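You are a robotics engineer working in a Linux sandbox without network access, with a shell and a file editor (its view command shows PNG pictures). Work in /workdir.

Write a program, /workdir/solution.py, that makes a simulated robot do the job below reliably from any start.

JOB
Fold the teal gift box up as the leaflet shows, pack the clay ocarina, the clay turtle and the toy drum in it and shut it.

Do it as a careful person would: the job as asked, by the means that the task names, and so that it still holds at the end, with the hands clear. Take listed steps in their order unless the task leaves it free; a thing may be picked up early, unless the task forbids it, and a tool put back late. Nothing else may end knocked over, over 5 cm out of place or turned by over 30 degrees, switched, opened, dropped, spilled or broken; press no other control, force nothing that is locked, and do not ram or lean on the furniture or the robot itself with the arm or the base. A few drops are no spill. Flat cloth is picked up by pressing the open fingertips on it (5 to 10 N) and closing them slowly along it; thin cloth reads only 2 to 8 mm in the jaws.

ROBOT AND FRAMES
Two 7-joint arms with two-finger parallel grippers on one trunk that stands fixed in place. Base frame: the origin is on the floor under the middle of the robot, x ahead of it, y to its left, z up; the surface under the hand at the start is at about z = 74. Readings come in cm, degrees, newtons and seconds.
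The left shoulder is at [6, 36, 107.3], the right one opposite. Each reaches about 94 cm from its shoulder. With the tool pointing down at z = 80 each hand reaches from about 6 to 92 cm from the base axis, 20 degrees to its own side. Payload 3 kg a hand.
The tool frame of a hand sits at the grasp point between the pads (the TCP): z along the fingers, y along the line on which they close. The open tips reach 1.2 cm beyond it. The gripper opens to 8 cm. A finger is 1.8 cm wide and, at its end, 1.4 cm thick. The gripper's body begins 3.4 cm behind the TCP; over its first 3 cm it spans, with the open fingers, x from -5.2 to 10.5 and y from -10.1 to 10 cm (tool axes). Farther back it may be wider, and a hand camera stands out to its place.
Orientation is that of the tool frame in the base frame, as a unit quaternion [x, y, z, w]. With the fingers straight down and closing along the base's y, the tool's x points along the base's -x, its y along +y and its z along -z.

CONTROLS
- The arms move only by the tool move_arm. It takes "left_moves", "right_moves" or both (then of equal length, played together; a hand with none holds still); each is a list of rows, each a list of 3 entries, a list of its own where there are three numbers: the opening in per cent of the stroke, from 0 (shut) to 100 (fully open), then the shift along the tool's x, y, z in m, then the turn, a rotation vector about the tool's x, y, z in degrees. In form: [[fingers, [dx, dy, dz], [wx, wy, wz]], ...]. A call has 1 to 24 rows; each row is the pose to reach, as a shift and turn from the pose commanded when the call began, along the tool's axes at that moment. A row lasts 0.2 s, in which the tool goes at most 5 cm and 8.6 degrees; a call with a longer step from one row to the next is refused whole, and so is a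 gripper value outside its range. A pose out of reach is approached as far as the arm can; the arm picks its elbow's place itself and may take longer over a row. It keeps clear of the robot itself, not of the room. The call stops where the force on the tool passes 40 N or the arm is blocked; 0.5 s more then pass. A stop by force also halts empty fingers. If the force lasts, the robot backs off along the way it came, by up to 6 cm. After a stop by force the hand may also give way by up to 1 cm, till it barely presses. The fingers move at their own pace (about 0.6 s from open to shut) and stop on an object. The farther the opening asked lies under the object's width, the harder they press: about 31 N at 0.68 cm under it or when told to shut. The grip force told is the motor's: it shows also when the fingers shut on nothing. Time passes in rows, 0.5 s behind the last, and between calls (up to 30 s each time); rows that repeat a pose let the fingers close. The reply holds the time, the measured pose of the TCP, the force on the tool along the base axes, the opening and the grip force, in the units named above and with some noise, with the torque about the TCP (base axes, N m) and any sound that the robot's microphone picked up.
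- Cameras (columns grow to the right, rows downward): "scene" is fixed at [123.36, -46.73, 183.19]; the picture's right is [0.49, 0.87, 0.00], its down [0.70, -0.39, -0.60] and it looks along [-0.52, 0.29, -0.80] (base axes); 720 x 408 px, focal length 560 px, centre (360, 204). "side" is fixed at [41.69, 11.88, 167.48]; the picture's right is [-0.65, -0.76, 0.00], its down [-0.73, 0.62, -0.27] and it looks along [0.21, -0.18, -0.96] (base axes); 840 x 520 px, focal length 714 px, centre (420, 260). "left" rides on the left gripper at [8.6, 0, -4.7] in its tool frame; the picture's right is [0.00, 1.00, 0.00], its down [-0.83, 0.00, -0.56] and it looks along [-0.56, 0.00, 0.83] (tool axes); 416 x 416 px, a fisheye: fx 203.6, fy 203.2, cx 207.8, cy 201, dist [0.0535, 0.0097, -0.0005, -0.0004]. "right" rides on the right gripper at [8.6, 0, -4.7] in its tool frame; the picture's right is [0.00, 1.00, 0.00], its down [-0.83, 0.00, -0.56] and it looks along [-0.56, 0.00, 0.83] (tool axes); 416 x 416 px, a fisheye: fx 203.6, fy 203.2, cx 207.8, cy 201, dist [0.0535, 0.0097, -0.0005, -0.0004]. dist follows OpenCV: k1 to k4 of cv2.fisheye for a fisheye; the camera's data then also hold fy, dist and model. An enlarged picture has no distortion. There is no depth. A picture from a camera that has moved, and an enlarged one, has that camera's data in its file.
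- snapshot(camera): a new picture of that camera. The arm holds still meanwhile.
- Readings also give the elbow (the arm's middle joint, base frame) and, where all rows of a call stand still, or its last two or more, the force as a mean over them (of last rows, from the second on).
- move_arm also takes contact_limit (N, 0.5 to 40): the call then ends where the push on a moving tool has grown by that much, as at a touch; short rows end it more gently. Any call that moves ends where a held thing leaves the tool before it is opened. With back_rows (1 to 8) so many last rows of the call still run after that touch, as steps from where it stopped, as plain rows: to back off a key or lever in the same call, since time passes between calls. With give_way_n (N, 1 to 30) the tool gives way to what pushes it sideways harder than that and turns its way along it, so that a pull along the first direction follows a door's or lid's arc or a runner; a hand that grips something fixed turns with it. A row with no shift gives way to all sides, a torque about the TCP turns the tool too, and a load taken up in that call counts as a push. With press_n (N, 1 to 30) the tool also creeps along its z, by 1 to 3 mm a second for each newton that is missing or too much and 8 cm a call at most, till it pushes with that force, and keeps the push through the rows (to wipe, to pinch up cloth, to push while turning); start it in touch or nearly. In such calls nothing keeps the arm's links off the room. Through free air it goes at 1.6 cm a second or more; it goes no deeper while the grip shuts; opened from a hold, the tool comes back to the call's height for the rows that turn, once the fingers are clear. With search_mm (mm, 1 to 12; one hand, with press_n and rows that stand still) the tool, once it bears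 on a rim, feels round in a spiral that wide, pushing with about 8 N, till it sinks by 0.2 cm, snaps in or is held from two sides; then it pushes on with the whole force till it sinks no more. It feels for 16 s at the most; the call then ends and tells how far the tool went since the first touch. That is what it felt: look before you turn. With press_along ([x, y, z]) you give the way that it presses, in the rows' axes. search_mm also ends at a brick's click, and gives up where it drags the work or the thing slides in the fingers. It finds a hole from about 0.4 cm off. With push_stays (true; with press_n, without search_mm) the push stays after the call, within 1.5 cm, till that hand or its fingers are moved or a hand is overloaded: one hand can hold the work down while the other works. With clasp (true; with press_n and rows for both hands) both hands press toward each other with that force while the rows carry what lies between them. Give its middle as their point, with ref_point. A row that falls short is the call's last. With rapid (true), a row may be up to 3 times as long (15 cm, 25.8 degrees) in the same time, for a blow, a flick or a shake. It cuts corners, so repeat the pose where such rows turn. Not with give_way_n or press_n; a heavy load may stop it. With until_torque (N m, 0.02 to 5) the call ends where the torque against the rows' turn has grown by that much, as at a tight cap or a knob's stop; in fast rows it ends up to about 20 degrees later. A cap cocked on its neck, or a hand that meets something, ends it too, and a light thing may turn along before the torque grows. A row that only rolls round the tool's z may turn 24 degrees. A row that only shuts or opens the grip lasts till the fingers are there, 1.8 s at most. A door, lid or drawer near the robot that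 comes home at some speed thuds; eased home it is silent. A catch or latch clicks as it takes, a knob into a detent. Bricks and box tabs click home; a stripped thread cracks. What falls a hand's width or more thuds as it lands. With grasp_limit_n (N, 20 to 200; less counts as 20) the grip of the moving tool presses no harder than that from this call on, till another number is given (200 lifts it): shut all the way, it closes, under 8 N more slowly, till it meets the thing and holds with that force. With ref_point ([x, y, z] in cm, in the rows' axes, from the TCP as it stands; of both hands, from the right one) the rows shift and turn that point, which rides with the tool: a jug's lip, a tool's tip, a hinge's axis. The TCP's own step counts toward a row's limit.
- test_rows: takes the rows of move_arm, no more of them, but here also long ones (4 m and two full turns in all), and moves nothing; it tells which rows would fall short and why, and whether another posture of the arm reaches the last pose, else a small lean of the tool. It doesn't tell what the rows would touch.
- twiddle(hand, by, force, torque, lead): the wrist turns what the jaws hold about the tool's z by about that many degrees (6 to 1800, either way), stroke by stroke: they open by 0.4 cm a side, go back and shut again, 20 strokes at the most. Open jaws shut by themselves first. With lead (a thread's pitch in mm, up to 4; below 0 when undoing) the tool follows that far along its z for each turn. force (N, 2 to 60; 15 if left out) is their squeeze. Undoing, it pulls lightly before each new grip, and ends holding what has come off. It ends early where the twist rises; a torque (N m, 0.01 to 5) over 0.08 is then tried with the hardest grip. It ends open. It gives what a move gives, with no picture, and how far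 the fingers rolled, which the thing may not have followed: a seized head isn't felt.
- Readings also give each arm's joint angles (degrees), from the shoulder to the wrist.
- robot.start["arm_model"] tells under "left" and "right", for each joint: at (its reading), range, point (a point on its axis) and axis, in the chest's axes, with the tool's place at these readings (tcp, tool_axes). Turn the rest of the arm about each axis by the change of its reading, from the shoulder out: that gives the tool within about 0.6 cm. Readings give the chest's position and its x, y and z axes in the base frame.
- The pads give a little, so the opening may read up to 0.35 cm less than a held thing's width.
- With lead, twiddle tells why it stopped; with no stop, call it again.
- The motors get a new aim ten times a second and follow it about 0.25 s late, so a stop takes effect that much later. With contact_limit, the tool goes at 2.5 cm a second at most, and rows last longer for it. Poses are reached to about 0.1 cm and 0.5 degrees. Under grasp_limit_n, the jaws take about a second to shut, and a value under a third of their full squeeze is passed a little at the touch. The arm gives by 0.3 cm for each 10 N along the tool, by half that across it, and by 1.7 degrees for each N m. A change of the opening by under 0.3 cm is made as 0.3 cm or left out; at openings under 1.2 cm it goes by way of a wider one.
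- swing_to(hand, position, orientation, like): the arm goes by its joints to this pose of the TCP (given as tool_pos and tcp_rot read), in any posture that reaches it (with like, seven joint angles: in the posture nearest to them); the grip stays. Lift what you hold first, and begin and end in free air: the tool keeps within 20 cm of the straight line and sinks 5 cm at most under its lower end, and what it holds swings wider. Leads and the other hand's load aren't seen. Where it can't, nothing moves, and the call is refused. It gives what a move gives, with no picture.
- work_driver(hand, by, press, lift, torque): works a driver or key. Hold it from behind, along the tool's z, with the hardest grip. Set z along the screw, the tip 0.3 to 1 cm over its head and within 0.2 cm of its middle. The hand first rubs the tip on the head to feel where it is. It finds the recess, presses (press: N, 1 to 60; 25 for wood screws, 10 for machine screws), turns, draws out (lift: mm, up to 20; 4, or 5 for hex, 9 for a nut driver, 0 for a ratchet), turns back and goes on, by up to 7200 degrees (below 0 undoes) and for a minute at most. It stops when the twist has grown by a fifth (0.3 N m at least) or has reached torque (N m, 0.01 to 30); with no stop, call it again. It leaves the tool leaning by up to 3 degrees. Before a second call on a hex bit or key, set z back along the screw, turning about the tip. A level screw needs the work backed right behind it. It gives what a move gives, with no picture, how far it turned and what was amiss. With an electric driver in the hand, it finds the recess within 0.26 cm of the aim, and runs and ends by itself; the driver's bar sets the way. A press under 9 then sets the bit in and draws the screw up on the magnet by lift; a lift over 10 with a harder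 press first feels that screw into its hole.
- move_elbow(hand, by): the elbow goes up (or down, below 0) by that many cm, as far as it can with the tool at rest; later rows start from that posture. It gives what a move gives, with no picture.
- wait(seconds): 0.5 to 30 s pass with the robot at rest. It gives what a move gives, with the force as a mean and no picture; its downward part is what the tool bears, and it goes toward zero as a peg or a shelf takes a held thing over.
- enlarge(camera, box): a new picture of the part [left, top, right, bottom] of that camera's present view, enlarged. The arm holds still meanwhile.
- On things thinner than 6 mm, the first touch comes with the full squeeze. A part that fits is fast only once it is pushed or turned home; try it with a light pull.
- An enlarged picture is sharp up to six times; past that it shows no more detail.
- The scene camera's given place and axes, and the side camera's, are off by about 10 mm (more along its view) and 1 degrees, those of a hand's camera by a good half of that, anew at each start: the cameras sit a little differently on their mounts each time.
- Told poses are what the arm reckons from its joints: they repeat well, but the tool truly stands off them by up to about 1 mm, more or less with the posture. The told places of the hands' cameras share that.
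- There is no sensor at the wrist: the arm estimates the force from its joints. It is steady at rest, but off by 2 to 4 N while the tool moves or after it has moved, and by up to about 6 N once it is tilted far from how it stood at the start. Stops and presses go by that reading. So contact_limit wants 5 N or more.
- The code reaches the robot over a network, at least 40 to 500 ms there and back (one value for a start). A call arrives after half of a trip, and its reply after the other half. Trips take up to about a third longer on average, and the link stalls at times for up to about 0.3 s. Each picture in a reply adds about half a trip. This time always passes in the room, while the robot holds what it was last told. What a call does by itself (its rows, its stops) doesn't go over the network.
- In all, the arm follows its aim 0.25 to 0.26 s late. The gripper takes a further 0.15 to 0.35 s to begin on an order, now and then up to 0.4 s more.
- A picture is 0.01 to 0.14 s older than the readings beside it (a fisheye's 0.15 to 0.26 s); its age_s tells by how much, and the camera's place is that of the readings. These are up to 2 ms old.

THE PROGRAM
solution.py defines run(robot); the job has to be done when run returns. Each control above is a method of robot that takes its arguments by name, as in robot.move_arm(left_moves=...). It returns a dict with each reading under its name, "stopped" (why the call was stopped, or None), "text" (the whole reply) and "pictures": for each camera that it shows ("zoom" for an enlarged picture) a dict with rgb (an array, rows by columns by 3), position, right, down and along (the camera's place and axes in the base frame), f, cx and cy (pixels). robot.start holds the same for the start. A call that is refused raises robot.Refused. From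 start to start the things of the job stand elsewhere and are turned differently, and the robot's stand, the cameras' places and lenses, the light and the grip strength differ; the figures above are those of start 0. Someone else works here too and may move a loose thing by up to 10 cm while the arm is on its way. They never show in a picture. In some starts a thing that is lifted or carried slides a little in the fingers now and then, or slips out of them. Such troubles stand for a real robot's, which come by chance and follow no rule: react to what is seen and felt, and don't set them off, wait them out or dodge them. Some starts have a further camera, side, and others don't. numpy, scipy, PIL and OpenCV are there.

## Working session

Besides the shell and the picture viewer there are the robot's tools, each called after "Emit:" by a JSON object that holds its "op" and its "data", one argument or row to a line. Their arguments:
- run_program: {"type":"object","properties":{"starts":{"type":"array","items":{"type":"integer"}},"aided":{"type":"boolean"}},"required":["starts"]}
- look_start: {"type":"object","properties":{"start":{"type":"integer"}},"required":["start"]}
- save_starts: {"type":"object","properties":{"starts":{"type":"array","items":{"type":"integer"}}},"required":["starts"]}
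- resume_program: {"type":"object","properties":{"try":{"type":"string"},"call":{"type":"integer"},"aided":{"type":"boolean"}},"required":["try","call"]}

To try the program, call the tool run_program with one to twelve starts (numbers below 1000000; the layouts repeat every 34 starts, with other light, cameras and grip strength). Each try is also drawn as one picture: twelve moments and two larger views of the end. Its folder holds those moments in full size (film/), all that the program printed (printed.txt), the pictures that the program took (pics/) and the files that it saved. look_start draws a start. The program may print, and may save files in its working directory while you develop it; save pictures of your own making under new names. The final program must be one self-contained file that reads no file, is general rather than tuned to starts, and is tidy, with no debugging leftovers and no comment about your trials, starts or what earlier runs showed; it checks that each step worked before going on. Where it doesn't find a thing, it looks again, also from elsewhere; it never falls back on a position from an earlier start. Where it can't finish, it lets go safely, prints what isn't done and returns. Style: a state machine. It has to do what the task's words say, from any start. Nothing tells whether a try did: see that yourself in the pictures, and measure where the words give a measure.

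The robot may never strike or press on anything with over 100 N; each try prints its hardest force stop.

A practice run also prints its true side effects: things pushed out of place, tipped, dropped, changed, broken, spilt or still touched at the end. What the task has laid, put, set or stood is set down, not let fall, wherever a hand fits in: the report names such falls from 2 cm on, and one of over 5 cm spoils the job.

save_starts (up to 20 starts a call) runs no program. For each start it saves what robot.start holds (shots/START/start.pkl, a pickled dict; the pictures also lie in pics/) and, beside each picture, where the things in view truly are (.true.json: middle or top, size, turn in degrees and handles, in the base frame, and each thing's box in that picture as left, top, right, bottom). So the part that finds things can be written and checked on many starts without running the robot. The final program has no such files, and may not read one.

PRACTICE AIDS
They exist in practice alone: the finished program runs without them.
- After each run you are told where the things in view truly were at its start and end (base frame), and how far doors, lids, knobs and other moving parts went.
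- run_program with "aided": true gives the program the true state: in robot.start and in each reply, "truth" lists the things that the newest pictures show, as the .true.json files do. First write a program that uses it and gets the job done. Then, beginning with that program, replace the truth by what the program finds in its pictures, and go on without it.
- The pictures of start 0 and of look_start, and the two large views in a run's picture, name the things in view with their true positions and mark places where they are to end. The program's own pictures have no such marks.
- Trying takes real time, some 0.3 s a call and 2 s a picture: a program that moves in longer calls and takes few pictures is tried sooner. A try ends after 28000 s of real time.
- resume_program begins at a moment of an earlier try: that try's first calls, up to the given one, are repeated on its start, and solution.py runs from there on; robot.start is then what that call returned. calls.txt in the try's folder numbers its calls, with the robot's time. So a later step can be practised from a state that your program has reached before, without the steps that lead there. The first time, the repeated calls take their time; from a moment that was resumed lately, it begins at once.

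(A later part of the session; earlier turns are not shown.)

```bash
cd /workdir; cat src/d_eyes.py; cat build.py; cat dev/sub.py; cat dev/p3.py; cat dev/adopt.py
```

```text
# ---------------------------------------------------------------- pictures

def disc(radius):
    return cv2.getStructuringElement(cv2.MORPH_ELLIPSE, (2 * radius + 1,) * 2)


def morph(mask, operation, radius):
    return cv2.morphologyEx(mask.astype(np.uint8), operation, disc(radius)) > 0


def sample(image, pixels):
    return map_coordinates(image, pixels[:, ::-1].T, order=1, mode='nearest')


class View:
    """An undistorted picture of a hand's camera, sorted by colour."""

    def __init__(self, hand, picture, tool_axes):
        self.hand, self.tool_axes = hand, tool_axes
        self.told = vec(*picture['position']), np.c_[picture['right'], picture['down'], picture['along']]
        self.f, self.centre = picture['f'], vec(picture['cx'], picture['cy']) - 0.5
        self.rgb = cv2.GaussianBlur(picture['rgb'].astype(np.float32), (0, 0), 0.7)
        self.hue, self.saturation, self.value = cv2.split(cv2.cvtColor(self.rgb / 255, cv2.COLOR_RGB2HSV))
        red, green, blue = cv2.split(self.rgb)
        tint = (green + blue) / 2 - red - 0.04 * green
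        foreign = morph((self.saturation < 0.2) | (self.hue < 150) & (self.hue > 70) | (self.hue > 208)
                        & (self.hue < 260), cv2.MORPH_OPEN, 2)
        self.unknown = morph(foreign, cv2.MORPH_DILATE, 2)
        self.teal = morph((tint > 0) & ~foreign, cv2.MORPH_OPEN, 1)
        fine = (cv2.resize(tint, None, fx=3, fy=3) > 0).astype(np.uint8)
        fine &= cv2.resize(morph(self.teal, cv2.MORPH_DILATE, 1).astype(np.uint8), None, fx=3, fy=3)
        outside, inside = (cv2.distanceTransform(mask, cv2.DIST_L2, 5) for mask in (1 - fine, fine))
        self.gap = (outside - inside + fine - 0.5)[1::3, 1::3] / 3
        self.mount(np.zeros(6))

    def mount(self, error):
        """Corrects the told camera by a shift and a turn in the tool's axes."""
        place, axes = self.told
        self.eye = place + self.tool_axes @ error[:3]
        self.axes = Rotation.from_rotvec(self.tool_axes @ np.radians(error[3:])).as_matrix() @ axes

    def project(self, points):
        seen = (points - self.eye) @ self.axes
        return self.centre + self.f * seen[..., :2] / np.maximum(seen[..., 2:], 1)

    def floor(self, pixels, z):
        """Where the rays through these pixels meet the level z."""
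        rays = np.c_[(pixels - self.centre) / self.f, np.ones(len(pixels))] @ self.axes.T
        return self.eye + rays * (z - self.eye[2]) / np.minimum(rays[:, 2:], -0.05)

    def shows(self, pixels):
        return np.all((pixels > 2) & (pixels < vec(*self.hue.shape[::-1]) - 3), axis=-1)

    def silhouette(self, box):
        mask = np.zeros(self.hue.shape, np.uint8)
        for name, panel in PANELS.items():
            corners = self.project(box.face(name, panel.outline, self.eye))
            cv2.fillPoly(mask, [np.round(corners * 16).astype(np.int32)], 1, shift=4)
        return morph(mask, cv2.MORPH_CLOSE, 1)

    def skyline(self, box):
        """For each panel, the points of its rim that lie on the outline of the whole box."""
        filled = self.silhouette(box).astype(np.float32)
        depth = cv2.distanceTransform(filled.astype(np.uint8), cv2.DIST_L2, 3)
        picks = {}
        for name, (points, outward) in RIMS.items():
            pixels = self.project(box.face(name, points, self.eye))
            beyond = self.project(box.face(name, points + 0.5 * outward, self.eye))
            keep = (sample(depth, pixels) < 1.6) & (sample(depth, beyond) < sample(depth, pixels) + 0.2)
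            picks[name] = points[keep & self.shows(pixels) & (sample(self.unknown.astype(np.float32), pixels) < 0.5)]
        return picks

    def gaps(self, box, picks):
        """How many pixels each of those points lies off the teal outline."""
        return sample(self.gap, self.project(np.vstack([box.face(n, p, self.eye) for n, p in picks.items()])))


def misfit(views, box):
    """The share of the box's silhouettes that disagrees with the teal in the pictures."""
    wrong = area = 0
    for view in views:
        drawn = view.silhouette(box)
        _, labels = cv2.connectedComponents(view.teal.astype(np.uint8))
        teal = np.isin(labels, labels[drawn & view.teal])
        teal = morph(teal, cv2.MORPH_CLOSE, 2)
        wrong += np.sum((drawn & ~binary_fill_holes(teal) | teal & ~drawn) & ~view.unknown)
        area += np.sum(drawn & ~view.unknown)
    return wrong / max(area, 1)


def fit(views, build, start, spread, slacks):
    """Adjusts the numbers from which build makes the box till its outline lies on the teal one."""
    numbers = start
    for slack in slacks:
        box = build(numbers)
        picks = [view.skyline(box) for view in views]

        def residuals(values):
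            trial = build(values)
            gaps = np.concatenate([view.gaps(trial, pick) for view, pick in zip(views, picks)]) / slack
            return np.r_[np.sign(gaps) * np.sqrt(np.log1p(gaps ** 2)), (values - start) / spread]

        for _ in range(3):
            now = residuals(numbers)
            slopes = np.array([residuals(numbers + nudge) - now for nudge in np.diag(spread) / 100]).T * 100
            step = np.linalg.lstsq(slopes, -now, rcond=None)[0] * spread
            numbers = min((numbers + share * step for share in (0.0, 0.3, 1.0, 2.0)),
                          key=lambda values: np.sum(residuals(values) ** 2))
    return numbers


def fit_box(views, guess, loose, slacks=(8, 4, 2, 1)):
    """Fits the box's stand and the loose creases."""
    def build(values):
        return Box(*values[:3], {**guess.folds, **dict(zip(loose, values[3:]))})

    start = np.r_[guess.stand, [guess.folds[name] for name in loose]]
    return build(fit(views, build, start, np.r_[4, 4, 10, [20] * len(loose)], slacks))


def search_box(views, folds):
    """Finds the box, folded like that, anywhere on the table by the biggest teal patch of each view."""
    found = []
    flat = np.vstack([Box(0, 0, 90, folds).face(name, RIMS[name][0]) for name in PANELS])[:, :2]
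    behind = -(flat[:, 0].min() + flat[:, 0].max()) / 2
    for view in views:
        count, labels, stats, _ = cv2.connectedComponentsWithStats(view.teal.astype(np.uint8))
        if count < 2:
            continue
        pixels = np.argwhere(labels == 1 + np.argmax(stats[1:, cv2.CC_STAT_AREA]))[:, ::-1]
        (x, y), size, angle = cv2.minAreaRect(view.floor(pixels, TABLE + 1)[:, :2].astype(np.float32))
        for way in (angle + 90 * (size[0] < size[1]) + turn for turn in (0, 180)):
            found.append(fit_box(views, Box(*(vec(x, y) - behind * unit(way)), way - 90, folds), [], (16, 8, 4)))
    return found


def calibrate(views, box):
    """Fits the flat blank and the mounts of both cameras together."""
    def build(values):
        for view in views:
            view.mount(values[3:].reshape(2, 6)[HANDS.index(view.hand)])
        return Box(*values[:3], box.folds)

    spread = np.r_[4, 4, 10, np.tile([0.5, 0.5, 0.5, 0.6, 0.6, 0.6], 2)]
    numbers = fit(views, build, np.r_[box.stand, np.zeros(12)], spread, (6, 3, 1.5, 1, 1))
    return build(numbers), dict(zip(HANDS, numbers[3:].reshape(2, 6)))


# ---------------------------------------------------------------- toys and table

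Kind = namedtuple('Kind', 'hues level bulge sizes radius slot')
Toy = namedtuple('Toy', 'place heading')
KINDS = {
    'clay ocarina': Kind(((208, 260, 0.15), (198, 330, 0.06)), 1.2, 1.1, (2.55, 1.9), 2.7, (-3.4, 1.6)),
    'clay turtle': Kind(((70, 150, 0.15), (54, 140, 0.15)), 1.2, 1.0, (2.15, 1.8), 3.3, (2.9, 1.6)),
    'toy drum': Kind(None, 2.2, 0.0, (2.05, 2.05), 2.1, (-0.6, -2.9)),
}


def toy_masks(view, kind):
    """The pixels of that toy's colour, by more than one measure, since the light tints it. The drum's head is white."""
    def coloured(low, high, least):
        return (view.hue > low) & (view.hue < high) & (view.saturation > least) & (view.value > 0.2 * usual)

    usual = np.median(view.value[view.saturation > 0.35])
    if kind.hues:
        return [coloured(*hues) for hues in kind.hues]
    clay = np.any([coloured(*other.hues[0]) for other in KINDS.values() if other.hues], axis=0)
    return [(view.saturation < pale) & (view.value > 0.75 * usual) & ~clay for pale in (0.31, 0.2)]


def patches(mask):
    """The outlines of the mask's solid patches."""
    mask = morph(binary_fill_holes(morph(morph(mask, cv2.MORPH_OPEN, 1), cv2.MORPH_CLOSE, 2)), cv2.MORPH_OPEN, 3)
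    return cv2.findContours(mask.astype(np.uint8), cv2.RETR_EXTERNAL, cv2.CHAIN_APPROX_NONE)[0]


def whiteness(view, outline):
    """How many times whiter a patch is than what lies round it."""
    middle, white = outline.mean(axis=0), view.rgb.min(axis=2)
    inside, outside = (np.percentile(sample(white, middle + scale * (outline - middle)), 70) for scale in (0.6, 1.5))
    return inside / max(outside, 1)


def sightings(view, kind, floor):
    """The patches that look like that toy standing on this floor, each with how far off its size is."""
    for contour in [contour for mask in toy_masks(view, kind) for contour in patches(mask)]:
        hull = cv2.convexHull(contour)
        pixels = hull[:, 0].astype(float)
        if not view.shows(pixels).all() or cv2.contourArea(contour) < 0.8 * cv2.contourArea(hull):
            continue
        m = cv2.moments(view.floor(pixels, floor + kind.level)[:, :2].astype(np.float32))
        if m['m00'] < 4:
            continue
        place = vec(m['m10'] / m['m00'], m['m01'] / m['m00'], floor)
        slant = (place - view.eye)[:2] / (view.eye[2] - floor - kind.level) * kind.bulge
        squares, ways = np.linalg.eigh(4 * vec((m['mu20'], m['mu11']), (m['mu11'], m['mu02'])) / m['m00']
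                                       - np.outer(slant, slant))
        off = np.abs(np.sqrt(np.abs(squares[::-1])) - kind.sizes).max()
        if off < 0.6 and (kind.hues or whiteness(view, contour[:, 0].astype(float)) > 1.4):
            yield off + np.linalg.norm(place - view.eye) / 100, Toy(place, np.degrees(np.arctan2(*ways[::-1, 1])))


class Desk:
    """The clear part of the table: its near and right edges, and what stands round it."""

    CELL = 0.5
    GRID = np.dstack(np.meshgrid(np.arange(10, 110, CELL), np.arange(-55, 55, CELL), [TABLE], indexing='ij'))

    def __init__(self, views, box):
        shape = self.GRID.shape[:2]
        clear, votes = np.zeros(shape, bool), np.zeros(shape)
        for view in views:
            drawn = view.silhouette(box)
            round_it = morph(drawn, cv2.MORPH_DILATE, 14) & ~drawn & (view.saturation > 0.3)
            like = ((np.abs(view.hue - np.median(view.hue[round_it])) < 6)
                    & (view.saturation > 0.6 * np.median(view.saturation[round_it])))
            pixels = view.project(self.GRID.reshape(-1, 3))
            wood, card, shown = ((view.shows(pixels) & (sample(mask.astype(np.float32), pixels) > 0.5)).reshape(shape)
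                                 for mask in (morph(like, cv2.MORPH_OPEN, 3), drawn, ~drawn & ~view.unknown))
            clear |= wood | card
            votes += 2 * wood - 1.0 * shown
        row, column = self.cell(box.origin)
        first_row = np.argmin(np.cumsum(votes[:row, column:column + 40].sum(axis=1))) + 1
        first_column = np.argmin(np.cumsum(votes[first_row:row + 30, :column].sum(axis=0))) + 1
        self.near, self.right = self.GRID[first_row, first_column, :2]
        clear[:first_row] = clear[:, :first_column] = False
        _, labels = cv2.connectedComponents(morph(morph(clear, cv2.MORPH_CLOSE, 1), cv2.MORPH_OPEN, 2).astype(np.uint8))
        self.clear = morph(labels == labels[row, column], cv2.MORPH_CLOSE, 8)
        border = morph(self.clear, cv2.MORPH_DILATE, 1) & ~self.clear
        border[:first_row + 6] = border[:, :first_column + 6] = False
        feet = self.GRID[border][::3]
        self.obstacles = np.vstack([feet + vec(0, LEAFLET_LEAN * z, z) for z in (1, 5, 9, 13, 17)])

    def cell(self, place):
        index = np.round((place[:2] - self.GRID[0, 0, :2]) / self.CELL).astype(int)
        return tuple(np.clip(index, 0, vec(*self.GRID.shape[:2]).astype(int) - 1))

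    def holds(self, place):
        return self.clear[self.cell(place)]


def find_toy(views, kind, desk, box):
    """The best sighting of that toy on the table or on the card, or None."""
    seen = [found for view in views for found in sightings(view, kind, TABLE) if desk.holds(found[1].place)]
    if not seen:
        return None
    toy = min(seen, key=lambda found: found[0])[1]
    if np.all(np.abs(box.local(toy.place)[:2]) < (SIDE_AT, END_AT)):
        seen = [found for view in views for found in sightings(view, kind, TABLE + 2 * SKIN)
                if np.linalg.norm(found[1].place - toy.place) < 2]
    return min(seen, key=lambda found: found[0])[1] if seen else toy


#!/usr/bin/env python3
"""build.py final | dev [truth] [stop=STATE] [trouble=N] [ck=RUNDIR:CALL[:STOP],...] [fine=f,g] [x=file]"""
import sys,glob,base64,re
src=''.join(open(f).read() for f in sorted(glob.glob('/workdir/src/*.py')))
a=sys.argv[1:]; kv=dict(x.split('=') for x in a if '=' in x)
if a[0]=='dev':
    res=[]
    for ck in kv['ck'].split(',') if 'ck' in kv else []:
        d,c0,*stop=ck.split(':')
        t=float(re.search(r'STATE .* call %s t(\d+)'%c0,open('/workdir/runs/%s/log.txt'%d).read()).group(1))
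        res.append((t,int(c0),stop[0].replace('_',' ') if stop else None,base64.b64encode(open('/workdir/runs/%s/ck%03d.pkl'%(d,int(c0)),'rb').read()).decode()))
    src+='\n\nUSE_TRUTH=%r; STOP_AT=%r; MAX_TROUBLE=%s; FINE=%r; RESUME=%r\n'%('truth' in a,kv.get('stop','').replace('_',' '),kv.get('trouble',0),kv.get('fine','').split(',') if 'fine' in kv else None,res)+open('/workdir/dev/hook.py').read()
if 'x' in kv: src+='\n'+open('/workdir/'+kv['x']).read()
compile(src,'solution.py','exec'); open('/workdir/solution.py','w').write(src); print(len(src.splitlines()),'lines')
def sub(path, old, new):
    s=open(path).read(); assert s.count(old)==1,(path,s.count(old),old[:70]); open(path,'w').write(s.replace(old,new))
def cut(path, start, end, new):
    s=open(path).read(); a=s.index(start); b=s.index(end,a+1); open(path,'w').write(s[:a]+new+s[b:])
A,B,C,D,E,F,G=['/workdir/src/'+n+'.py' for n in 'a_head b_arms c_box d_eyes e_plan f_steps g_job'.split()]; H='/workdir/dev/hook.py'
from v1 import *
import glob,re
from types import SimpleNamespace as NS
for r in sorted(sum((glob.glob('/workdir/runs/%s_*'%a) for a in sys.argv[1:]),[])):
    m=re.search(r'STATE pack call (\d+)',open(r+'/log.txt').read())
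    if not m: continue
    c=pickle.load(open(r+'/ck%03d.pkl'%int(m.group(1)),'rb'))
    J=Job.__new__(Job); J.box=b=Box(*c['stand'],c['folds']); J.desk=NS(**c['desk']); J.toys={n:Toy(*t) for n,t in c['toys'].items()}; o='%s'%(int(r.split('start')[1])%34)
    for n in KINDS:
        others,pts=J.surroundings(n); p2=J.surroundings(n,1.5)[1]
        G=grasps(n,J.toys[n],p2); SL={h:slot(n,h,b,others,pts) for h in G}; h=min(G,key=lambda h:G[h][0]+SL[h][0]); P=G[h][1]
        a=hand_angles(h,P.axes); p=b.local(SL[h][1].place); off=abs((a[0]-J.toys[n].heading+90)%180-90)
        o+=' |%s%.0f o%.0f c%.0f w%.1f k%.1f s%.0f'%(h[0],a[1],off*(n!='toy drum'),G[h][0],np.linalg.norm(J.desk.obstacles-forearm_end(h,P),axis=1).min(),clearance(P,p2),stretch(h,P)) if G[h][0]>2 or off>40 and 'tur' in n else ' |%s'%h[0]; J.toys[n]=Toy(b.world((*p[:2],0.3)),0)
    print(o)
"""adopt.py RUN CALL STATE [k=v..] : makes a checkpoint for a run of the final build from its pictures"""
from v1 import *
import json,glob,os,re
from PIL import Image
raw=pickle.load(open(sorted(glob.glob('/workdir/runs/079_start55/look*.pkl'))[0],'rb'))['views'][0]
REL=np.c_[raw['picture']['right'],raw['picture']['down'],raw['picture']['along']].T@raw['axes']
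def views(run,call,mounts=None):
    out=[]
    for h,n in zip(HANDS,(call-1,call)):
        e=[int(l.split()[0]) for l in open('/workdir/runs/%s/calls.txt'%run) if 'enlarge' in l]; f=sorted(glob.glob('/workdir/runs/%s/pics/*_zoom.png'%run))[e.index(n)]
        p=json.load(open(f[:-3]+'json')); p['rgb']=np.array(Image.open(f).convert('RGB'))
        v=View(h,p,np.c_[p['right'],p['down'],p['along']]@REL); out.append(v)
        if mounts: v.mount(mounts[h])
    return out
def pairs(run):
    c=[l.split() for l in open('/workdir/runs/%s/calls.txt'%run)]; e=[int(l[0]) for l in c if l[-1]=='enlarge']
    return [n for n in e if n-1 in e],{int(l[0]):float(l[1]) for l in c}
def survey(run):
    P,_=pairs(run); V=sum((views(run,n) for n in P[:3]),[])
    box,mounts=calibrate(V,min(search_box(V[:2],{}),key=lambda b:misfit(V[:2],b))); desk=Desk(V,box)
    return box,mounts,desk,{n:find_toy(V,k,desk,box) for n,k in KINDS.items()}
if __name__=='__main__':
    run,call,state=sys.argv[1],int(sys.argv[2]),sys.argv[3].replace('_',' ')
    box,mounts,desk,toys=survey(run); V=views(run,call,mounts)
    folds={**TRAY,'back wall':25,'flap':48,'left wing':93,'right wing':93}
    for a in sys.argv[4:]: k,v=a.split('='); folds[k.replace('_',' ')]=float(v)
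    b=min((fit_box(V,x,TOP) for x in search_box(V,folds)),key=lambda b:misfit(V,b))
    toys.update({n:t for n,k in KINDS.items() for t in [find_toy(V,k,desk,b)] if t})
    print(b.stand,'%.3f'%misfit(V,b),{k:round(b.folds[k]) for k in TOP},{n:b.local(t.place)[:2] for n,t in toys.items()})
    pickle.dump(dict(state=state,mounts=mounts,loose=TOP,stand=b.stand,folds=b.folds,toys={n:tuple(t) for n,t in toys.items()},desk=desk.__dict__,clicks=1),open('/workdir/runs/%s/ck%03d.pkl'%(run,call),'wb'))
    open('/workdir/runs/%s/log.txt'%run,'a').write('STATE %s call %d t%.0f\n'%(state,call,pairs(run)[1][call]))
```

```bash
cd /workdir; ls dev; cat dev/devtail.py 2>/dev/null | head -150; ls runs | tail -30
```

```text
adopt.py
desks.pkl
e1.py
e2.py
e3.py
e4.py
e5.py
e6.py
e7.py
e8.py
ears.py
f1.py
f10.py
f11.py
f12.py
f13.py
f14.py
f15.py
f16.py
f17.py
f2.py
f3.py
f4.py
f5.py
f6.py
f7.py
f8.py
f9.py
final_v1.py
fk.py
hook.py
k1.py
k2.py
leaf.py
lib0.py
lib1.py
load.py
m.py
mkdesk.py
p1.py
p2.py
p3.py
probe.py
rect.py
s1.py
sub.py
tops.py
v1.py
v10.py
v11.py
v12.py
v13.py
v14.py
v15.py
v16.py
v17.py
v2.py
v3.py
v9.py
x1.py
x10.py
x2.py
x3.py
x4.py
x5.py
x6.py
x7.py
x8.py
x9.py
079_start65
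079_start66
079_start70
079_start72
079_start92
079_start94
081_start54
082_start94
083_start56
084_start65
085_start102
085_start107
085_start112
085_start117
085_start119
085_start121
085_start122
085_start124
085_start128
085_start133
085_start134
085_start135
086_start124
087_start121
088_start134
089_start121
090_start122
091_start135
092_start124
093_start134
```

```bash
cd /workdir; cat dev/hook.py; cat ov.sh; for r in 086_start124 087_start121 088_start134 089_start121 090_start122 091_start135 092_start124 093_start134; do echo == $r; ls runs/$r | head -20 | tr '\n' ' '; done; tail -5 runs/085_start122/log.txt
```

```text
# ======== development hook (not part of the final program)
import pickle, base64, traceback, time
np.set_printoptions(precision=2, suppress=True, linewidth=200)
LOG=open('log.txt','w',buffering=1)
_print=print
def log(*a): LOG.write(' '.join(str(x) for x in a)+'\n')
def print(*a): log('##',*a); _print(*a)
SHORT={n:''.join(w[0] for w in n.split()) for n in CREASES}; SHORT.update({'lid':'l','flap':'f'})
class Spy:
    def __init__(s,robot):
        s.r=robot; s.start=robot.start; s.Refused=robot.Refused; s.T={}; s.fresh=set(); s.n=0; s.job=None; s.take(robot.start); s.time=robot.start.get('time_s',0)
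    def take(s,r):
        for t in r.get('truth',[]): s.T[t['name']]=t; s.fresh.add(t['name'])
        s.time=r.get('time_s',getattr(s,'time',0)); return r
    def folds(s,only=None):
        b=s.T.get('teal gift box'); out={}
        if not b: return out
        for n,t in s.T.items():
            if 'now' in t and n.startswith('teal gift box ') and (only is None or n in only):
                k=n[14:].replace('lid wing','wing').replace('lid flap','flap')
                if b['yaw']>0: k=k.replace('left','L').replace('right','left').replace('L','right')
                out[k]=t['now']
        return out
    def enlarge(s,**k): s.n+=1; return s.take(s.r.enlarge(**k))
    def swing_to(s,**k):
        s.n+=1; a=s.job.arms.reply[k['hand']+'_joint angles']; r=s.take(s.r.swing_to(**k)); log('  %d t%.0f swing'%(s.n,s.time),k['hand'],a,r[k['hand']+'_joint angles'],r['stopped'] or ''); return r
    def move_elbow(s,**k):
        s.n+=1; a=s.job.arms.reply[k['hand']+'_joint angles']; r=s.take(s.r.move_elbow(**k)); log('  %d t%.0f swing'%(s.n,s.time),k['hand'],'elbow',a,r[k['hand']+'_joint angles'],r['stopped'] or '','SHORT'*('out of reach' in r['text'])); return r
    def test_rows(s,**k): s.n+=1; return s.r.test_rows(**k)
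    def wait(s,**k): s.n+=1; return s.take(s.r.wait(**k))
    def move_arm(s,**k):
        s.n+=1; before=s.folds(); r=s.take(s.r.move_arm(**k)); j=s.job; o=''
        who=[f.name for f in traceback.extract_stack()[:-1] if f.name not in ('go','move','_send','run','<module>','state','<genexpr>')][-2:]
        for h in HANDS:
            if h+'_moves' in k or np.linalg.norm(r[h+'_contact_force'])>30:
                F=j.box or Frame(0,0); R=Rotation.from_quat(r[h+'_tcp_rot']).as_matrix()
                o+=' %s(%.2f %.2f %.2f|%.0f %.0f %.0f|%.1f)'%(h[0].upper(),*F.local(vec(*r[h+'_tool_pos'])+TIP*R[:,2]),*vec(*r[h+'_contact_force'])@F.axes,r[h+'_opening'])
        b=s.T.get('teal gift box')
        if b and j.box:
            p=j.box.local(b['centre'])
            if abs(p[:2]).max()>0.25 or b.get('tilt'): o+=' box %.1f %.1f t%s'%(*p[:2],b.get('tilt'))
        for n in ('leaflet',*KINDS):
            c=s.T.get(n,{}).get('centre'); l=s.__dict__.setdefault('at',{}).setdefault(n,c) or c; s.at[n]=l
            if c and np.hypot(c[0]-l[0],c[1]-l[1])>(0.15 if n=='leaflet' else 0.6): o+=' MOVED %s %.1f %.1f'%(n.split()[-1],c[0]-l[0],c[1]-l[1]); s.at[n]=c
        o+=' '+' '.join('%s=%.0f'%(SHORT[n],a) for n,a in s.folds().items() if abs(a-before.get(n,0))>2)
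        ex=[l for l in r['text'].split('\n') if l.strip() and not l.startswith(('time_s','left_','right_','chest','left joints','right joints','stops so far'))]
        if 'out of reach' in r['text'] or 'leant' in r['text'] or who[0] in ('bend_flap','fold_wing'): o+=' q %s %s'%(r['left_joint angles'],r['right_joint angles'])
        ex=[l[:150] for l in ex if 'as much' not in l and 'press_n' not in k or l.startswith('heard')]
        if r['stopped'] and ('blocked' in r['stopped'] or 'passed its' in r['stopped']): log('FULL',repr(r['text']))
        log('  %d t%.0f'%(s.n,s.time),'/'.join(who)+('*' if r['stopped'] else ''),o,*ex)
        return r
def run(robot):
    spy=Spy(robot); job=Job(spy); spy.job=job; state0='survey'; looks=[]
    stop_at=STOP_AT; globals()['JOB']=job
    if RESUME and spy.time>5:
        _,spy.n,stop,data=min(RESUME,key=lambda r:abs(r[0]-spy.time)); stop_at=stop or STOP_AT
        st=pickle.loads(base64.b64decode(data)); state0=st['state']; job.mounts=st['mounts']; job.loose=st['loose']; job.box=Box(*st['stand'],st['folds'])
        job.toys={n:Toy(*t) for n,t in st['toys'].items()}; job.desk=Desk.__new__(Desk); job.desk.__dict__.update(st['desk']); job.arms.clicks=st['clicks']; job.arms.upset=st.get('upset',False)
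    view0=job.view
    def view(hand,part=WIDE):
        r=spy.enlarge(camera=hand,box=part); p=r['pictures']['zoom']; v=View(hand,p,job.arms.measured(hand).axes); v.mount(job.mounts[hand])
        v.raw=dict(hand=hand,picture=p,axes=v.tool_axes,mount=job.mounts[hand],n=spy.n)
        if part!=WIDE or job.desk is None: pickle.dump(dict(v.raw,truth=dict(spy.T)),open('view%03d.pkl'%spy.n,'wb'))
        return v
    job.view=view
    match0=job.match
    def match(views):
        t=time.process_time(); b=match0(views); tb=spy.T.get('teal gift box'); tf=spy.folds()
        pickle.dump(dict(views=[v.raw for v in views],stand=job.box.stand,folds=job.box.folds,expected=job.expected,loose=job.loose,truth=dict(spy.T),true_folds=tf),open('look%03d.pkl'%spy.n,'wb'))
        o='LOOK %d (%.1f %.1f %.1f) mis %.3f cpu %.1f'%(spy.n,*b.stand,misfit(views,b),time.process_time()-t)
        if tb: o+=' err %.2f %.2f %.1f'%(*b.local(tb['centre'])[:2],(b.stand[2]-tb['yaw']+180)%360-180)
        log(o,' '.join('%s=%.0f%s'%(SHORT[n],b.folds[n],'/%.0f'%tf[n] if n in tf else '') for n in job.loose))
        if USE_TRUTH and tb:
            good=np.abs(b.local(tb['centre'])[:2]).max()<0.35 and abs((b.stand[2]-tb['yaw']+180)%360-180)<1.3
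            return Box(*(b.stand if good else (*tb['centre'][:2],tb['yaw'])),{**b.folds,**tf})
        return b
    job.match=match
    misfit0=misfit
    def misfit1(views,b):
        m=misfit0(views,b)
        if traceback.extract_stack()[-2].name=='shut': log('AJAR? %.0f %.3f'%(b.lid_slope(),m)); cv2.imwrite('ajar%03d.png'%spy.n,views[0].rgb[:,:,::-1].astype(np.uint8))
        return m
    globals()['misfit']=misfit1
    send0=job.arms._send
    def send(rows,o):
        r=send0(rows,o)
        for h,p in rows.items():
            a=job.arms.aim[h]; off=np.linalg.norm(a.place-p[-1].place); t=np.degrees(Rotation.from_matrix(a.axes.T@p[-1].axes).magnitude())
            if not o and (off>0.25 or t>0.5): log('     resync',h,'%.2f %.1f'%(off,t))
        return r
    job.arms._send=send
    see0=job.see_toys
    def see(views):
        out=see0(views); log('TOYS',*['%s%s(%.1f %.1f)%s'%(n[-7:].split()[-1][:3],'' if n in out else '?',*job.box.local(t.place)[:2],'e%.1f'%np.linalg.norm(t.place[:2]-spy.T[n]['centre'][:2]) if n in spy.T else '') for n,t in job.toys.items()]); return out
    job.see_toys=see
    def wrap(name):
        fn=getattr(job,name.replace(' ','_'))
        def state():
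            log('STATE',name,'call',spy.n,'t%.0f'%spy.time)
            if job.desk: pickle.dump(dict(state=name,mounts=job.mounts,loose=job.loose,stand=job.box.stand,folds=job.box.folds,toys={n:tuple(t) for n,t in job.toys.items()},desk=job.desk.__dict__,clicks=job.arms.clicks),open('ck%03d.pkl'%spy.n,'wb'))
            nxt=fn()
            if name=='survey': log('DESK',job.desk.near,job.desk.right,job.box.stand,job.mounts,spy.T.get('teal gift box'))
            return 'done' if nxt==stop_at else nxt
        setattr(job,name.replace(' ','_'),state)
    for name in VISITS: wrap(name)
    if FINE:
        move0=job.arms.move
        def move(ways,step=4.5,turn=8.0,**o):
            if o or not any(f.name in FINE for f in traceback.extract_stack()[-3:]): return move0(ways,step,turn,**o)
            rows=job.arms._rows(ways,step,turn,job.arms.aim); n=len(next(iter(rows.values())))
            for i in range(0,n,3): job.arms._send({h:p[i:i+3] for h,p in rows.items()},o)
            return False
        job.arms.move=move
    if MAX_TROUBLE:
        go0=job.let_go; count=[0]
        def let_go():
            go0(); count[0]+=1
            if count[0]>=MAX_TROUBLE:
                try: job.look()
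                except Failed: pass
                raise StopIteration
        job.let_go=let_go
    try: job.run(state0)
    except StopIteration: log('STOPPED')
    except Exception: log(traceback.format_exc()); raise
    log('END t%.0f'%spy.time,' '.join('%s=%.0f'%(SHORT[n],a) for n,a in spy.folds().items()))
#!/bin/bash
# ov.sh RUNPREFIX : short overview of each start
for r in /workdir/runs/$1_*; do echo "== $(basename $r): $(grep -E '^STATE' $r/log.txt | awk '{n=$2; if($3!="call") n=$2 substr($3,1,1); printf "%s%s ", substr(n,1,2) substr(n,length(n),1), ":" $(NF-1)}')"; grep -E '^##|Traceback|Error' $r/log.txt | cut -c1-150; grep END $r/log.txt; done
== 086_start124
ajar360.png calls.txt ck348.pkl ck374.pkl film film.png log.txt look374.pkl pics printed.txt solution.py == 087_start121
calls.txt ck247.pkl ck279.pkl film film.png log.txt look279.pkl pics printed.txt solution.py == 088_start134
calls.txt ck182.pkl ck209.pkl film film.png log.txt look209.pkl look226.pkl pics printed.txt solution.py == 089_start121
calls.txt film film.png printed.txt solution.py start.txt == 090_start122
calls.txt film film.png printed.txt solution.py start.txt == 091_start135
calls.txt ck312.pkl ck331.pkl ck348.pkl ck367.pkl ck383.pkl film film.png log.txt look331.pkl look348.pkl look367.pkl look383.pkl pics printed.txt solution.py view317.pkl view336.pkl view352.pkl view371.pkl == 092_start124
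calls.txt ck287.pkl ck306.pkl ck323.pkl ck340.pkl film film.png log.txt look306.pkl look323.pkl look340.pkl pics printed.txt solution.py view292.pkl view311.pkl view328.pkl == 093_start134
calls.txt ck308.pkl ck326.pkl ck344.pkl ck362.pkl film film.png log.txt look326.pkl look344.pkl look362.pkl pics printed.txt solution.py view313.pkl view331.pkl view349.pkl STATE wings call 211 t488
STATE pack call 332 t759
```

```bash
cd /workdir; cut -c1-170 runs/086_start124/log.txt | grep -v -E "views_from|rise/|resync|^FULL|TOYS"; echo; cut -c1-150 runs/087_start121/log.txt | grep -v -E "views_from|rise/|resync|^FULL|TOYS" | head -40
```

```text
STATE shut call 348 t728
  349 t731 hold_tray/send  R(-12.27 -3.42 16.04|-1 -2 -1|8.0) rfe=90 iw=97 fw=90 lfe=90 hardest press of base, trunk or arm so far: 31 N
  350 t733 hold/send  R(-12.19 -3.43 6.14|-2 -2 0|8.0)  hardest press of base, trunk or arm so far: 31 N
  351 t734 touch/send*  R(-12.16 -3.45 5.52|-2 -1 -0|8.0)  hardest press of base, trunk or arm so far: 31 N
  352 t736 press/send  R(-12.12 -3.51 5.39|-4 4 15|8.0) 
  353 t738 swing_lid/send  L(2.98 28.58 18.96|-1 -1 0|2.0)  hardest press of base, trunk or arm so far: 31 N
  354 t739 swing_lid/send  L(2.99 27.11 10.99|1 0 0|2.0) f=52 hardest press of base, trunk or arm so far: 31 N
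  355 t744 swing_lid/send  L(3.01 11.41 19.27|-0 -1 2|3.4) rbe=89 f=65 l=6 bw=74 hardest press of base, trunk or arm so far: 31 N
  356 t748 swing_lid/send  L(3.01 0.79 16.90|-0 0 1|3.7) f=61 l=27 hardest press of base, trunk or arm so far: 31 N
  357 t749 swing_lid/send  R(-18.75 -5.97 8.28|-2 -3 -2|8.0) lbe=90 bw=90 hardest press of base, trunk or arm so far: 31 N
  358 t753 swing_lid/send  L(2.98 -3.71 13.13|-1 -1 1|3.7) f=66 l=50 hardest press of base, trunk or arm so far: 31 N
  359 t756 swing_lid/send  R(-26.07 1.96 13.91|-2 -2 -1|8.0)  hardest press of base, trunk or arm so far: 31 N
AJAR? 143 0.171
AJAR? 25 0.682
  361 t762 tuck_flap/send  R(-0.05 10.08 4.03|-3 -3 -0|8.0) box 0.1 0.3 t0  hardest press of base, trunk or arm so far: 31 N
  362 t764 tuck_flap/send  R(-0.02 8.14 4.13|-3 3 -1|8.0) f=69 hardest press of base, trunk or arm so far: 31 N
  363 t768 tuck_flap/send  L(3.06 -4.04 9.06|-1 -6 3|3.2) f=98 l=68 hardest press of base, trunk or arm so far: 31 N
  364 t769 tuck_flap/send  L(3.01 -4.48 7.13|-1 -4 2|3.2) f=100 l=76 hardest press of base, trunk or arm so far: 31 N
  365 t772 tuck_flap/send  L(2.93 -5.49 7.69|-1 -1 0|4.7) box 0.1 -0.5 t0 MOVED ocarina 0.7 0.0 MOVED turtle 0.9 0.1 MOVED drum 0.7 0.1 f=93 l=82 bw=87 hardest press of b
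  366 t775 tuck_flap/send  R(-20.01 13.93 13.98|-2 -3 -1|8.0) box 0.1 -0.5 t0  hardest press of base, trunk or arm so far: 31 N
  367 t779 press_lid/send  L(2.97 -5.66 5.38|-2 -2 1|4.7) box 0.1 -0.5 t0 f=86 l=94 hardest press of base, trunk or arm so far: 31 N
  368 t780 press_lid/send  L(2.94 -5.65 6.90|-2 -1 1|4.7) box 0.1 -0.5 t0  hardest press of base, trunk or arm so far: 31 N
  371 t787 swing left [-1.5, 8.9, 31.9, 114.8, -5.3, 57.9, -57.5] [15.4, 7.9, 14.4, 114.8, -2.1, 57.7, -59.7] 
  372 t791 swing right [-66.6, 64.2, 102.1, 121.6, -61.8, 85.9, -33.1] [-1.2, -1.9, 16.2, 126.9, 0.5, 54.9, -74.9] 
LOOK 374 (57.1 -7.3 89.4) mis 0.059 cpu 0.3 err 0.03 0.13 0.4 bw=87/87 l=93/94 f=60/86 lw=98/92 rw=96/93
STATE shut call 374 t791
## The box is folded, packed and shut.
END t791 rw=93 lw=92 rbe=90 lbe=90 f=86 rs=90 ls=90 l=94 bw=87 wt=82 rfe=90 iw=97 fw=90 lfe=90

STATE wings call 247 t552
  248 t554 swing left [8.9, 4.7, 24.9, 119.1, -2.4, 56.7, -56.2] [-2.7, 5.6, 36.8, 118.9, -4.0, 56.7, -55.0] 
  249 t555 swing right [10.9, -9.7, 2.9, 135.8, 0.4, 53.9, -75.5] [-21.0, -11.7, 34.0, 135.5, 7.8, 54.4, -81.2] 
  250 t559 hold_lid/send  L(4.79 19.55 1.51|0 1 1|4.0) box 0.1 0.5 t20 lfe=90 iw=96
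  251 t561 swing left elbow [18.6, 34.9, 25.3, 127.4, -15.7, 20.4, -36.4] [3.0, 41.5, 38.8, 125.4, -39.2, 25.6, -20.2]  
  252 t562 hold/send  L(4.74 19.66 1.16|-1 1 0|4.0) box 0.1 0.6 t22 
  253 t563 touch/send*  L(4.70 19.67 0.38|-1 0 2|4.0) box 0.1 0.8 t26 
  254 t565 press/send  L(4.70 19.65 0.34|2 6 24|4.0) box 0.1 0.8 t26 
  255 t568 fold_wing/send  R(-14.86 20.15 3.90|-0 1 1|0.0) box 0.1 0.8 t26  q [9.9, 40.1, 31.8, 126.3, -45.7, 19.8, -13.1] [-8.0, 13.1, 27.5, 160.5, 2
  256 t570 swing right elbow [-8.0, 13.1, 27.5, 160.5, 28.9, 5.2, -98.7] [-45.0, 22.1, 45.9, 158.2, -49.4, 8.8, -40.9]  
  257 t574 fold_wing/send  R(-14.89 20.21 4.01|-2 1 -1|0.0) box 0.1 0.8 t26  q [9.9, 40.1, 31.8, 126.3, -45.7, 19.8, -13.1] [-11.6, 12.8, 22.9, 159.2,
  258 t575 lift_edge/send  R(-13.77 20.24 1.56|-2 1 0|0.0) box 0.1 0.8 t26 
  259 t577 touch/send  R(-13.68 20.16 0.24|0 2 1|0.0) box 0.1 0.8 t26 
  260 t579 touch/send*  R(-13.67 20.18 0.02|-1 -0 0|0.0) box 0.1 0.8 t26 
  261 t580 lift_edge/send  R(-13.54 20.18 0.04|-1 0 0|0.0) box 0.1 0.8 t26 
  262 t581 touch/send*  R(-13.34 20.12 0.03|-1 0 1|0.0) box 0.1 0.8 t26 
  263 t582 lift_edge/send  R(-13.05 20.22 0.05|-4 -0 1|0.0) box 0.1 0.8 t26 
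  264 t584 touch/send*  R(-12.80 20.27 0.02|-5 -1 1|0.0) box -0.0 0.8 t26 
  265 t585 lift_edge/send  R(-12.76 20.28 0.01|-11 1 2|0.0) box -0.0 0.8 t26 
  266 t589 lift_edge/send  R(-11.42 20.19 2.71|-6 2 -1|0.0) box 0.2 0.8 t26 rw=46
  267 t590 lift_edge/send  R(-13.78 20.15 1.96|-1 -0 -0|0.0) box 0.2 0.8 t26 rw=19
  268 t594 push_over/send  R(-12.03 20.26 0.35|-2 0 0|0.0) box 0.1 0.7 t26 
  269 t599 push_over/send  R(-5.66 20.21 2.21|-5 -2 4|0.0) box 0.1 0.7 t26 rw=140
  270 t602 push_over/send  R(-4.86 20.19 0.62|-2 -1 7|0.0) box 0.1 0.7 t26 rw=172
  271 t605 push_over/send  R(-8.91 20.22 3.15|-0 -0 -1|0.0) box 0.1 0.7 t26 rw=94
  272 t607 fold_wing/send  R(-18.01 14.04 16.06|1 -0 -0|0.0) box 0.1 0.7 t26 rfe=90 q [10.0, 40.1, 31.7, 126.2, -45.7, 19.8, -13.1] [-93.4, 23.4, 100.
  273 t611 release_lid/send  L(4.76 12.99 13.14|-2 0 -0|4.0) 
  276 t617 swing left [-34.5, 12.6, 70.5, 118.7, -14.1, 58.0, -48.3] [16.9, 4.5, 16.7, 119.1, -1.6, 56.7, -57.0] 
  277 t621 swing right [-93.5, 27.8, 111.7, 134.1, -29.9, 60.6, -52.2] [11.2, -9.7, 2.5, 135.7, 0.6, 54.1, -75.4] 
LOOK 279 (61.5 -9.7 88.8) mis 0.044 cpu 0.3 err -0.00 0.10 -0.2 bw=25/26 l=1/-0 f=47/48 lw=97/94 rw=96/94
STATE wings call 279 t621
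## The box is folded, packed and shut.
END t621 lw=94 rw=94 lbe=85 rbe=86 f=48 rs=91 ls=90 l=-0 bw=26 wt=84 lfe=90 iw=96 rfe=90
```

```bash
cd /workdir; cut -c1-170 runs/088_start134/log.txt | grep -v -E "views_from|rise/|resync|^FULL|TOYS" | head -50; grep -h tuck_flap runs/07*/log.txt | grep -E " f=" | cut -c1-150 | tail -20
```

```text
STATE back wall call 182 t456
  183 t459 swing left [20.4, -6.9, 6.7, 132.6, 1.1, 54.1, -63.3] [-14.5, -9.0, 40.8, 132.5, 7.3, 54.6, -68.0] 
  184 t463 hold_lid/send  R(-5.18 17.01 1.41|2 0 1|4.2) rfe=90 iw=94
  185 t465 swing right elbow [5.3, 29.9, 30.5, 143.1, 26.7, 1.3, -86.0] [-10.6, 35.6, 34.1, 141.7, -39.0, 3.2, -34.0]  
  186 t466 hold/send  R(-5.19 17.05 1.31|2 0 0|4.2) 
  187 t468 touch/send*  R(-5.14 17.09 0.59|1 0 0|4.2) 
  188 t470 press/send  R(-5.14 17.08 0.52|1 4 25|4.2) 
  189 t475 bend_flap/send  L(4.45 32.51 4.05|1 0 1|0.0)  q [22.5, 16.3, 25.4, 154.7, -30.1, 9.7, -13.1] [-8.1, 36.6, 31.4, 141.0, -39.6, 1.6, -33.6]
  190 t477 lift_edge/send  L(4.44 32.12 1.54|1 1 1|0.0) 
  191 t479 touch/send  L(4.47 31.84 0.35|1 1 3|0.0) 
  192 t482 touch/send  L(4.45 31.87 -0.24|0 1 2|0.0) 
  193 t483 lift_edge/send  L(4.47 31.78 -0.01|2 2 1|0.0) 
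  194 t486 touch/send*  L(4.50 31.19 0.06|1 3 1|0.0) 
  195 t487 lift_edge/send  L(4.47 31.09 0.00|3 8 2|0.0) 
  196 t488 lift_edge/send  L(4.47 31.01 -0.01|5 10 6|0.0) box -0.3 -0.2 t0 
  197 t492 lift_edge/send  L(4.44 29.75 2.63|6 6 2|0.0) box -0.4 -0.3 t0 f=42
  198 t494 lift_edge/send  L(4.37 32.12 1.93|1 -0 1|0.0) box -0.4 -0.3 t0 f=17
  199 t495 push_over/send  L(4.38 30.85 0.22|0 1 0|0.0) box -0.4 -0.3 t0 
  200 t500 push_over/send  L(4.33 26.63 3.09|-0 4 4|0.0) box -0.4 -0.3 t0 f=92
  201 t502 push_over/send  L(4.39 29.50 1.86|2 -1 1|0.0) box -0.4 -0.3 t0 f=46
  202 t504 bend_flap/send  L(13.41 32.49 13.95|2 1 0|0.0) box -0.4 -0.3 t0  q [5.4, -23.7, 50.3, 167.8, 39.9, 31.6, -71.1] [-8.0, 36.5, 31.3, 140.9, -39.5, 1.5, -33.4]
  203 t506 release_lid/send  R(-5.31 15.74 8.94|2 1 -1|4.2) box -0.4 -0.2 t0 
  206 t512 swing left [-16.9, -8.2, 42.8, 131.5, 6.8, 54.7, -68.1] [10.5, -6.2, 16.0, 131.5, 2.0, 54.4, -64.6] 
  207 t517 swing right [-81.7, 24.2, 109.4, 132.1, -26.4, 59.5, -46.6] [22.7, -7.6, 1.0, 133.4, 0.1, 54.1, -66.8] 
LOOK 209 (61.3 -1.5 90.1) mis 0.040 cpu 0.3 err -0.23 0.04 0.1 bw=-1/-0 l=1/0 f=43/46 lw=-0/0 rw=0/0
STATE back wall call 209 t517
  210 t522 hold_tray/send  R(-12.34 -3.40 15.99|-1 1 0|8.0) fw=90
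  211 t524 hold/send  R(-12.25 -3.39 6.13|1 -0 -1|8.0) 
  212 t526 touch/send*  R(-12.24 -3.40 5.52|-0 0 -1|8.0) 
  213 t527 press/send  R(-12.21 -3.52 5.39|-1 6 15|7.9) 
  214 t533 push_ears/send  L(0.01 12.07 2.78|1 1 1|6.2) 
  215 t535 push_ears/send  L(-0.06 5.49 2.82|0 2 -1|6.1) rbe=124 lbe=126
  216 t538 push_ears/send  L(0.04 12.03 12.03|1 0 -1|6.2) rbe=88 lbe=88
  217 t543 raise_back/send  L(2.95 26.60 1.67|1 -0 1|7.9) 
  218 t546 raise_back/send*  L(2.99 26.21 1.76|1 -0 -0|3.0) box -0.2 -0.7 t0 f=50 stopped in row 10 (right hand): the force on the tool passed its limit at 40 N (the read
## Trouble with back wall: stopped in row 10 (right hand): the force on the tool passed its limit at 40 N (the readings are from after the stop); the commanded pose is no
  219 t548 free/send  L(2.93 26.18 4.75|1 -1 0|1.0) box -0.3 -1.5 t0 f=46
  220 t550 free/send  R(-12.24 -3.64 8.32|1 -1 -1|8.0) box -0.3 -1.5 t0 
  223 t556 swing left [-14.7, -3.1, 40.0, 127.4, 2.4, 55.0, -66.2] [1.1, -2.6, 24.4, 127.4, 1.3, 55.0, -65.3] 
  224 t558 swing right [19.3, -4.3, 3.4, 129.6, 0.0, 54.6, -67.4] [7.2, -4.5, 15.3, 129.7, 1.2, 54.6, -68.2] 
LOOK 226 (62.8 -1.6 89.4) mis 0.040 cpu 0.3 err -0.21 -0.04 0.4 bw=-0/0 l=1/-0 f=42/46 lw=-0/0 rw=1/0
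STOPPED
END t558 rbe=87 lbe=88 rs=91 ls=91 rw=0 lw=0 bw=0 l=-0 wt=86 lfe=90 f=46 rfe=90 iw=94 fw=90
  357 t811 tuck_flap/send  L(2.81 -3.98 8.95|1 -4 2|3.2) l=68 f=105
  359 t816 tuck_flap/send  L(3.07 -5.40 7.55|-1 -1 1|4.7) box 0.2 -0.3 t0 bw=87 l=83 f=93
  379 t912 tuck_flap/send  R(0.08 8.07 4.04|1 5 -1|8.0) l=50 f=69
  380 t916 tuck_flap/send  L(3.00 -4.12 9.08|2 -2 4|3.1) bw=88 l=69 f=101
  381 t918 tuck_flap/send  L(3.04 -4.49 7.24|2 -2 4|3.1) l=77 f=105
  382 t920 tuck_flap/send  L(2.98 -5.55 7.65|-2 1 2|4.4) box 0.2 -0.7 t0 MOVED ocarina 0.9 0.4 MOVED turtle 0.9 0.4 MOVED drum 1.1 0.4 bw=87 l=82 f=93
  374 t877 tuck_flap/send  R(-0.04 7.94 3.95|0 1 -2|8.0) box 0.3 -0.1 t0 l=51 f=69
  375 t881 tuck_flap/send  L(3.03 -4.07 9.09|-4 -3 3|3.1) box 0.3 -0.2 t0 bw=88 l=69 f=106
  376 t882 tuck_flap/send  L(3.06 -4.48 7.21|-2 -4 2|3.1) box 0.4 -0.2 t0 l=78 f=108
  377 t885 tuck_flap/send  L(2.97 -5.52 7.71|-3 0 -0|4.4) box 0.4 -0.6 t0 MOVED ocarina 0.6 0.2 MOVED turtle 0.6 0.3 MOVED drum 0.8 0.2 l=82 f=93
  359 t868 tuck_flap/send  R(0.04 9.95 3.95|2 -1 -2|8.0) f=60
  360 t870 tuck_flap/send  R(0.09 8.06 4.00|2 5 0|8.0) f=64
  361 t874 tuck_flap/send  L(2.99 -4.01 8.87|4 -4 6|3.2) l=68 f=106
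  363 t878 tuck_flap/send  L(3.02 -5.46 7.63|-1 1 0|4.5) box 0.0 -0.6 t0 MOVED ocarina 0.6 0.0 MOVED turtle 0.6 0.1 MOVED drum 0.7 0.0 bw=87 l=83 f=93
  389 t841 tuck_flap/send  R(0.00 8.09 4.05|1 3 -3|8.0) box 0.3 0.1 t0 l=50 f=68
  390 t845 tuck_flap/send  L(3.15 -4.10 9.09|-0 -4 0|3.2) box 0.3 -0.0 t0 l=68 f=106
  391 t847 tuck_flap/send  L(2.97 -4.33 7.11|0 -3 1|3.1) l=77 f=112
  392 t849 tuck_flap/send  L(2.99 -5.38 7.51|-0 -0 -2|4.6) box 0.3 -0.5 t0 MOVED ocarina 0.6 0.2 MOVED drum 0.6 0.1 bw=87 l=83 f=93
  394 t819 tuck_flap/send  L(2.93 -4.24 9.08|-2 -3 4|3.1) l=67 f=99 hardest press of base, trunk or arm so far: 38 N
  396 t823 tuck_flap/send  L(2.91 -5.41 7.66|-1 1 0|4.6) box 0.1 -0.5 t0 MOVED drum 0.7 0.1 l=82 bw=87 f=93 hardest press of base, trunk or arm so far
```

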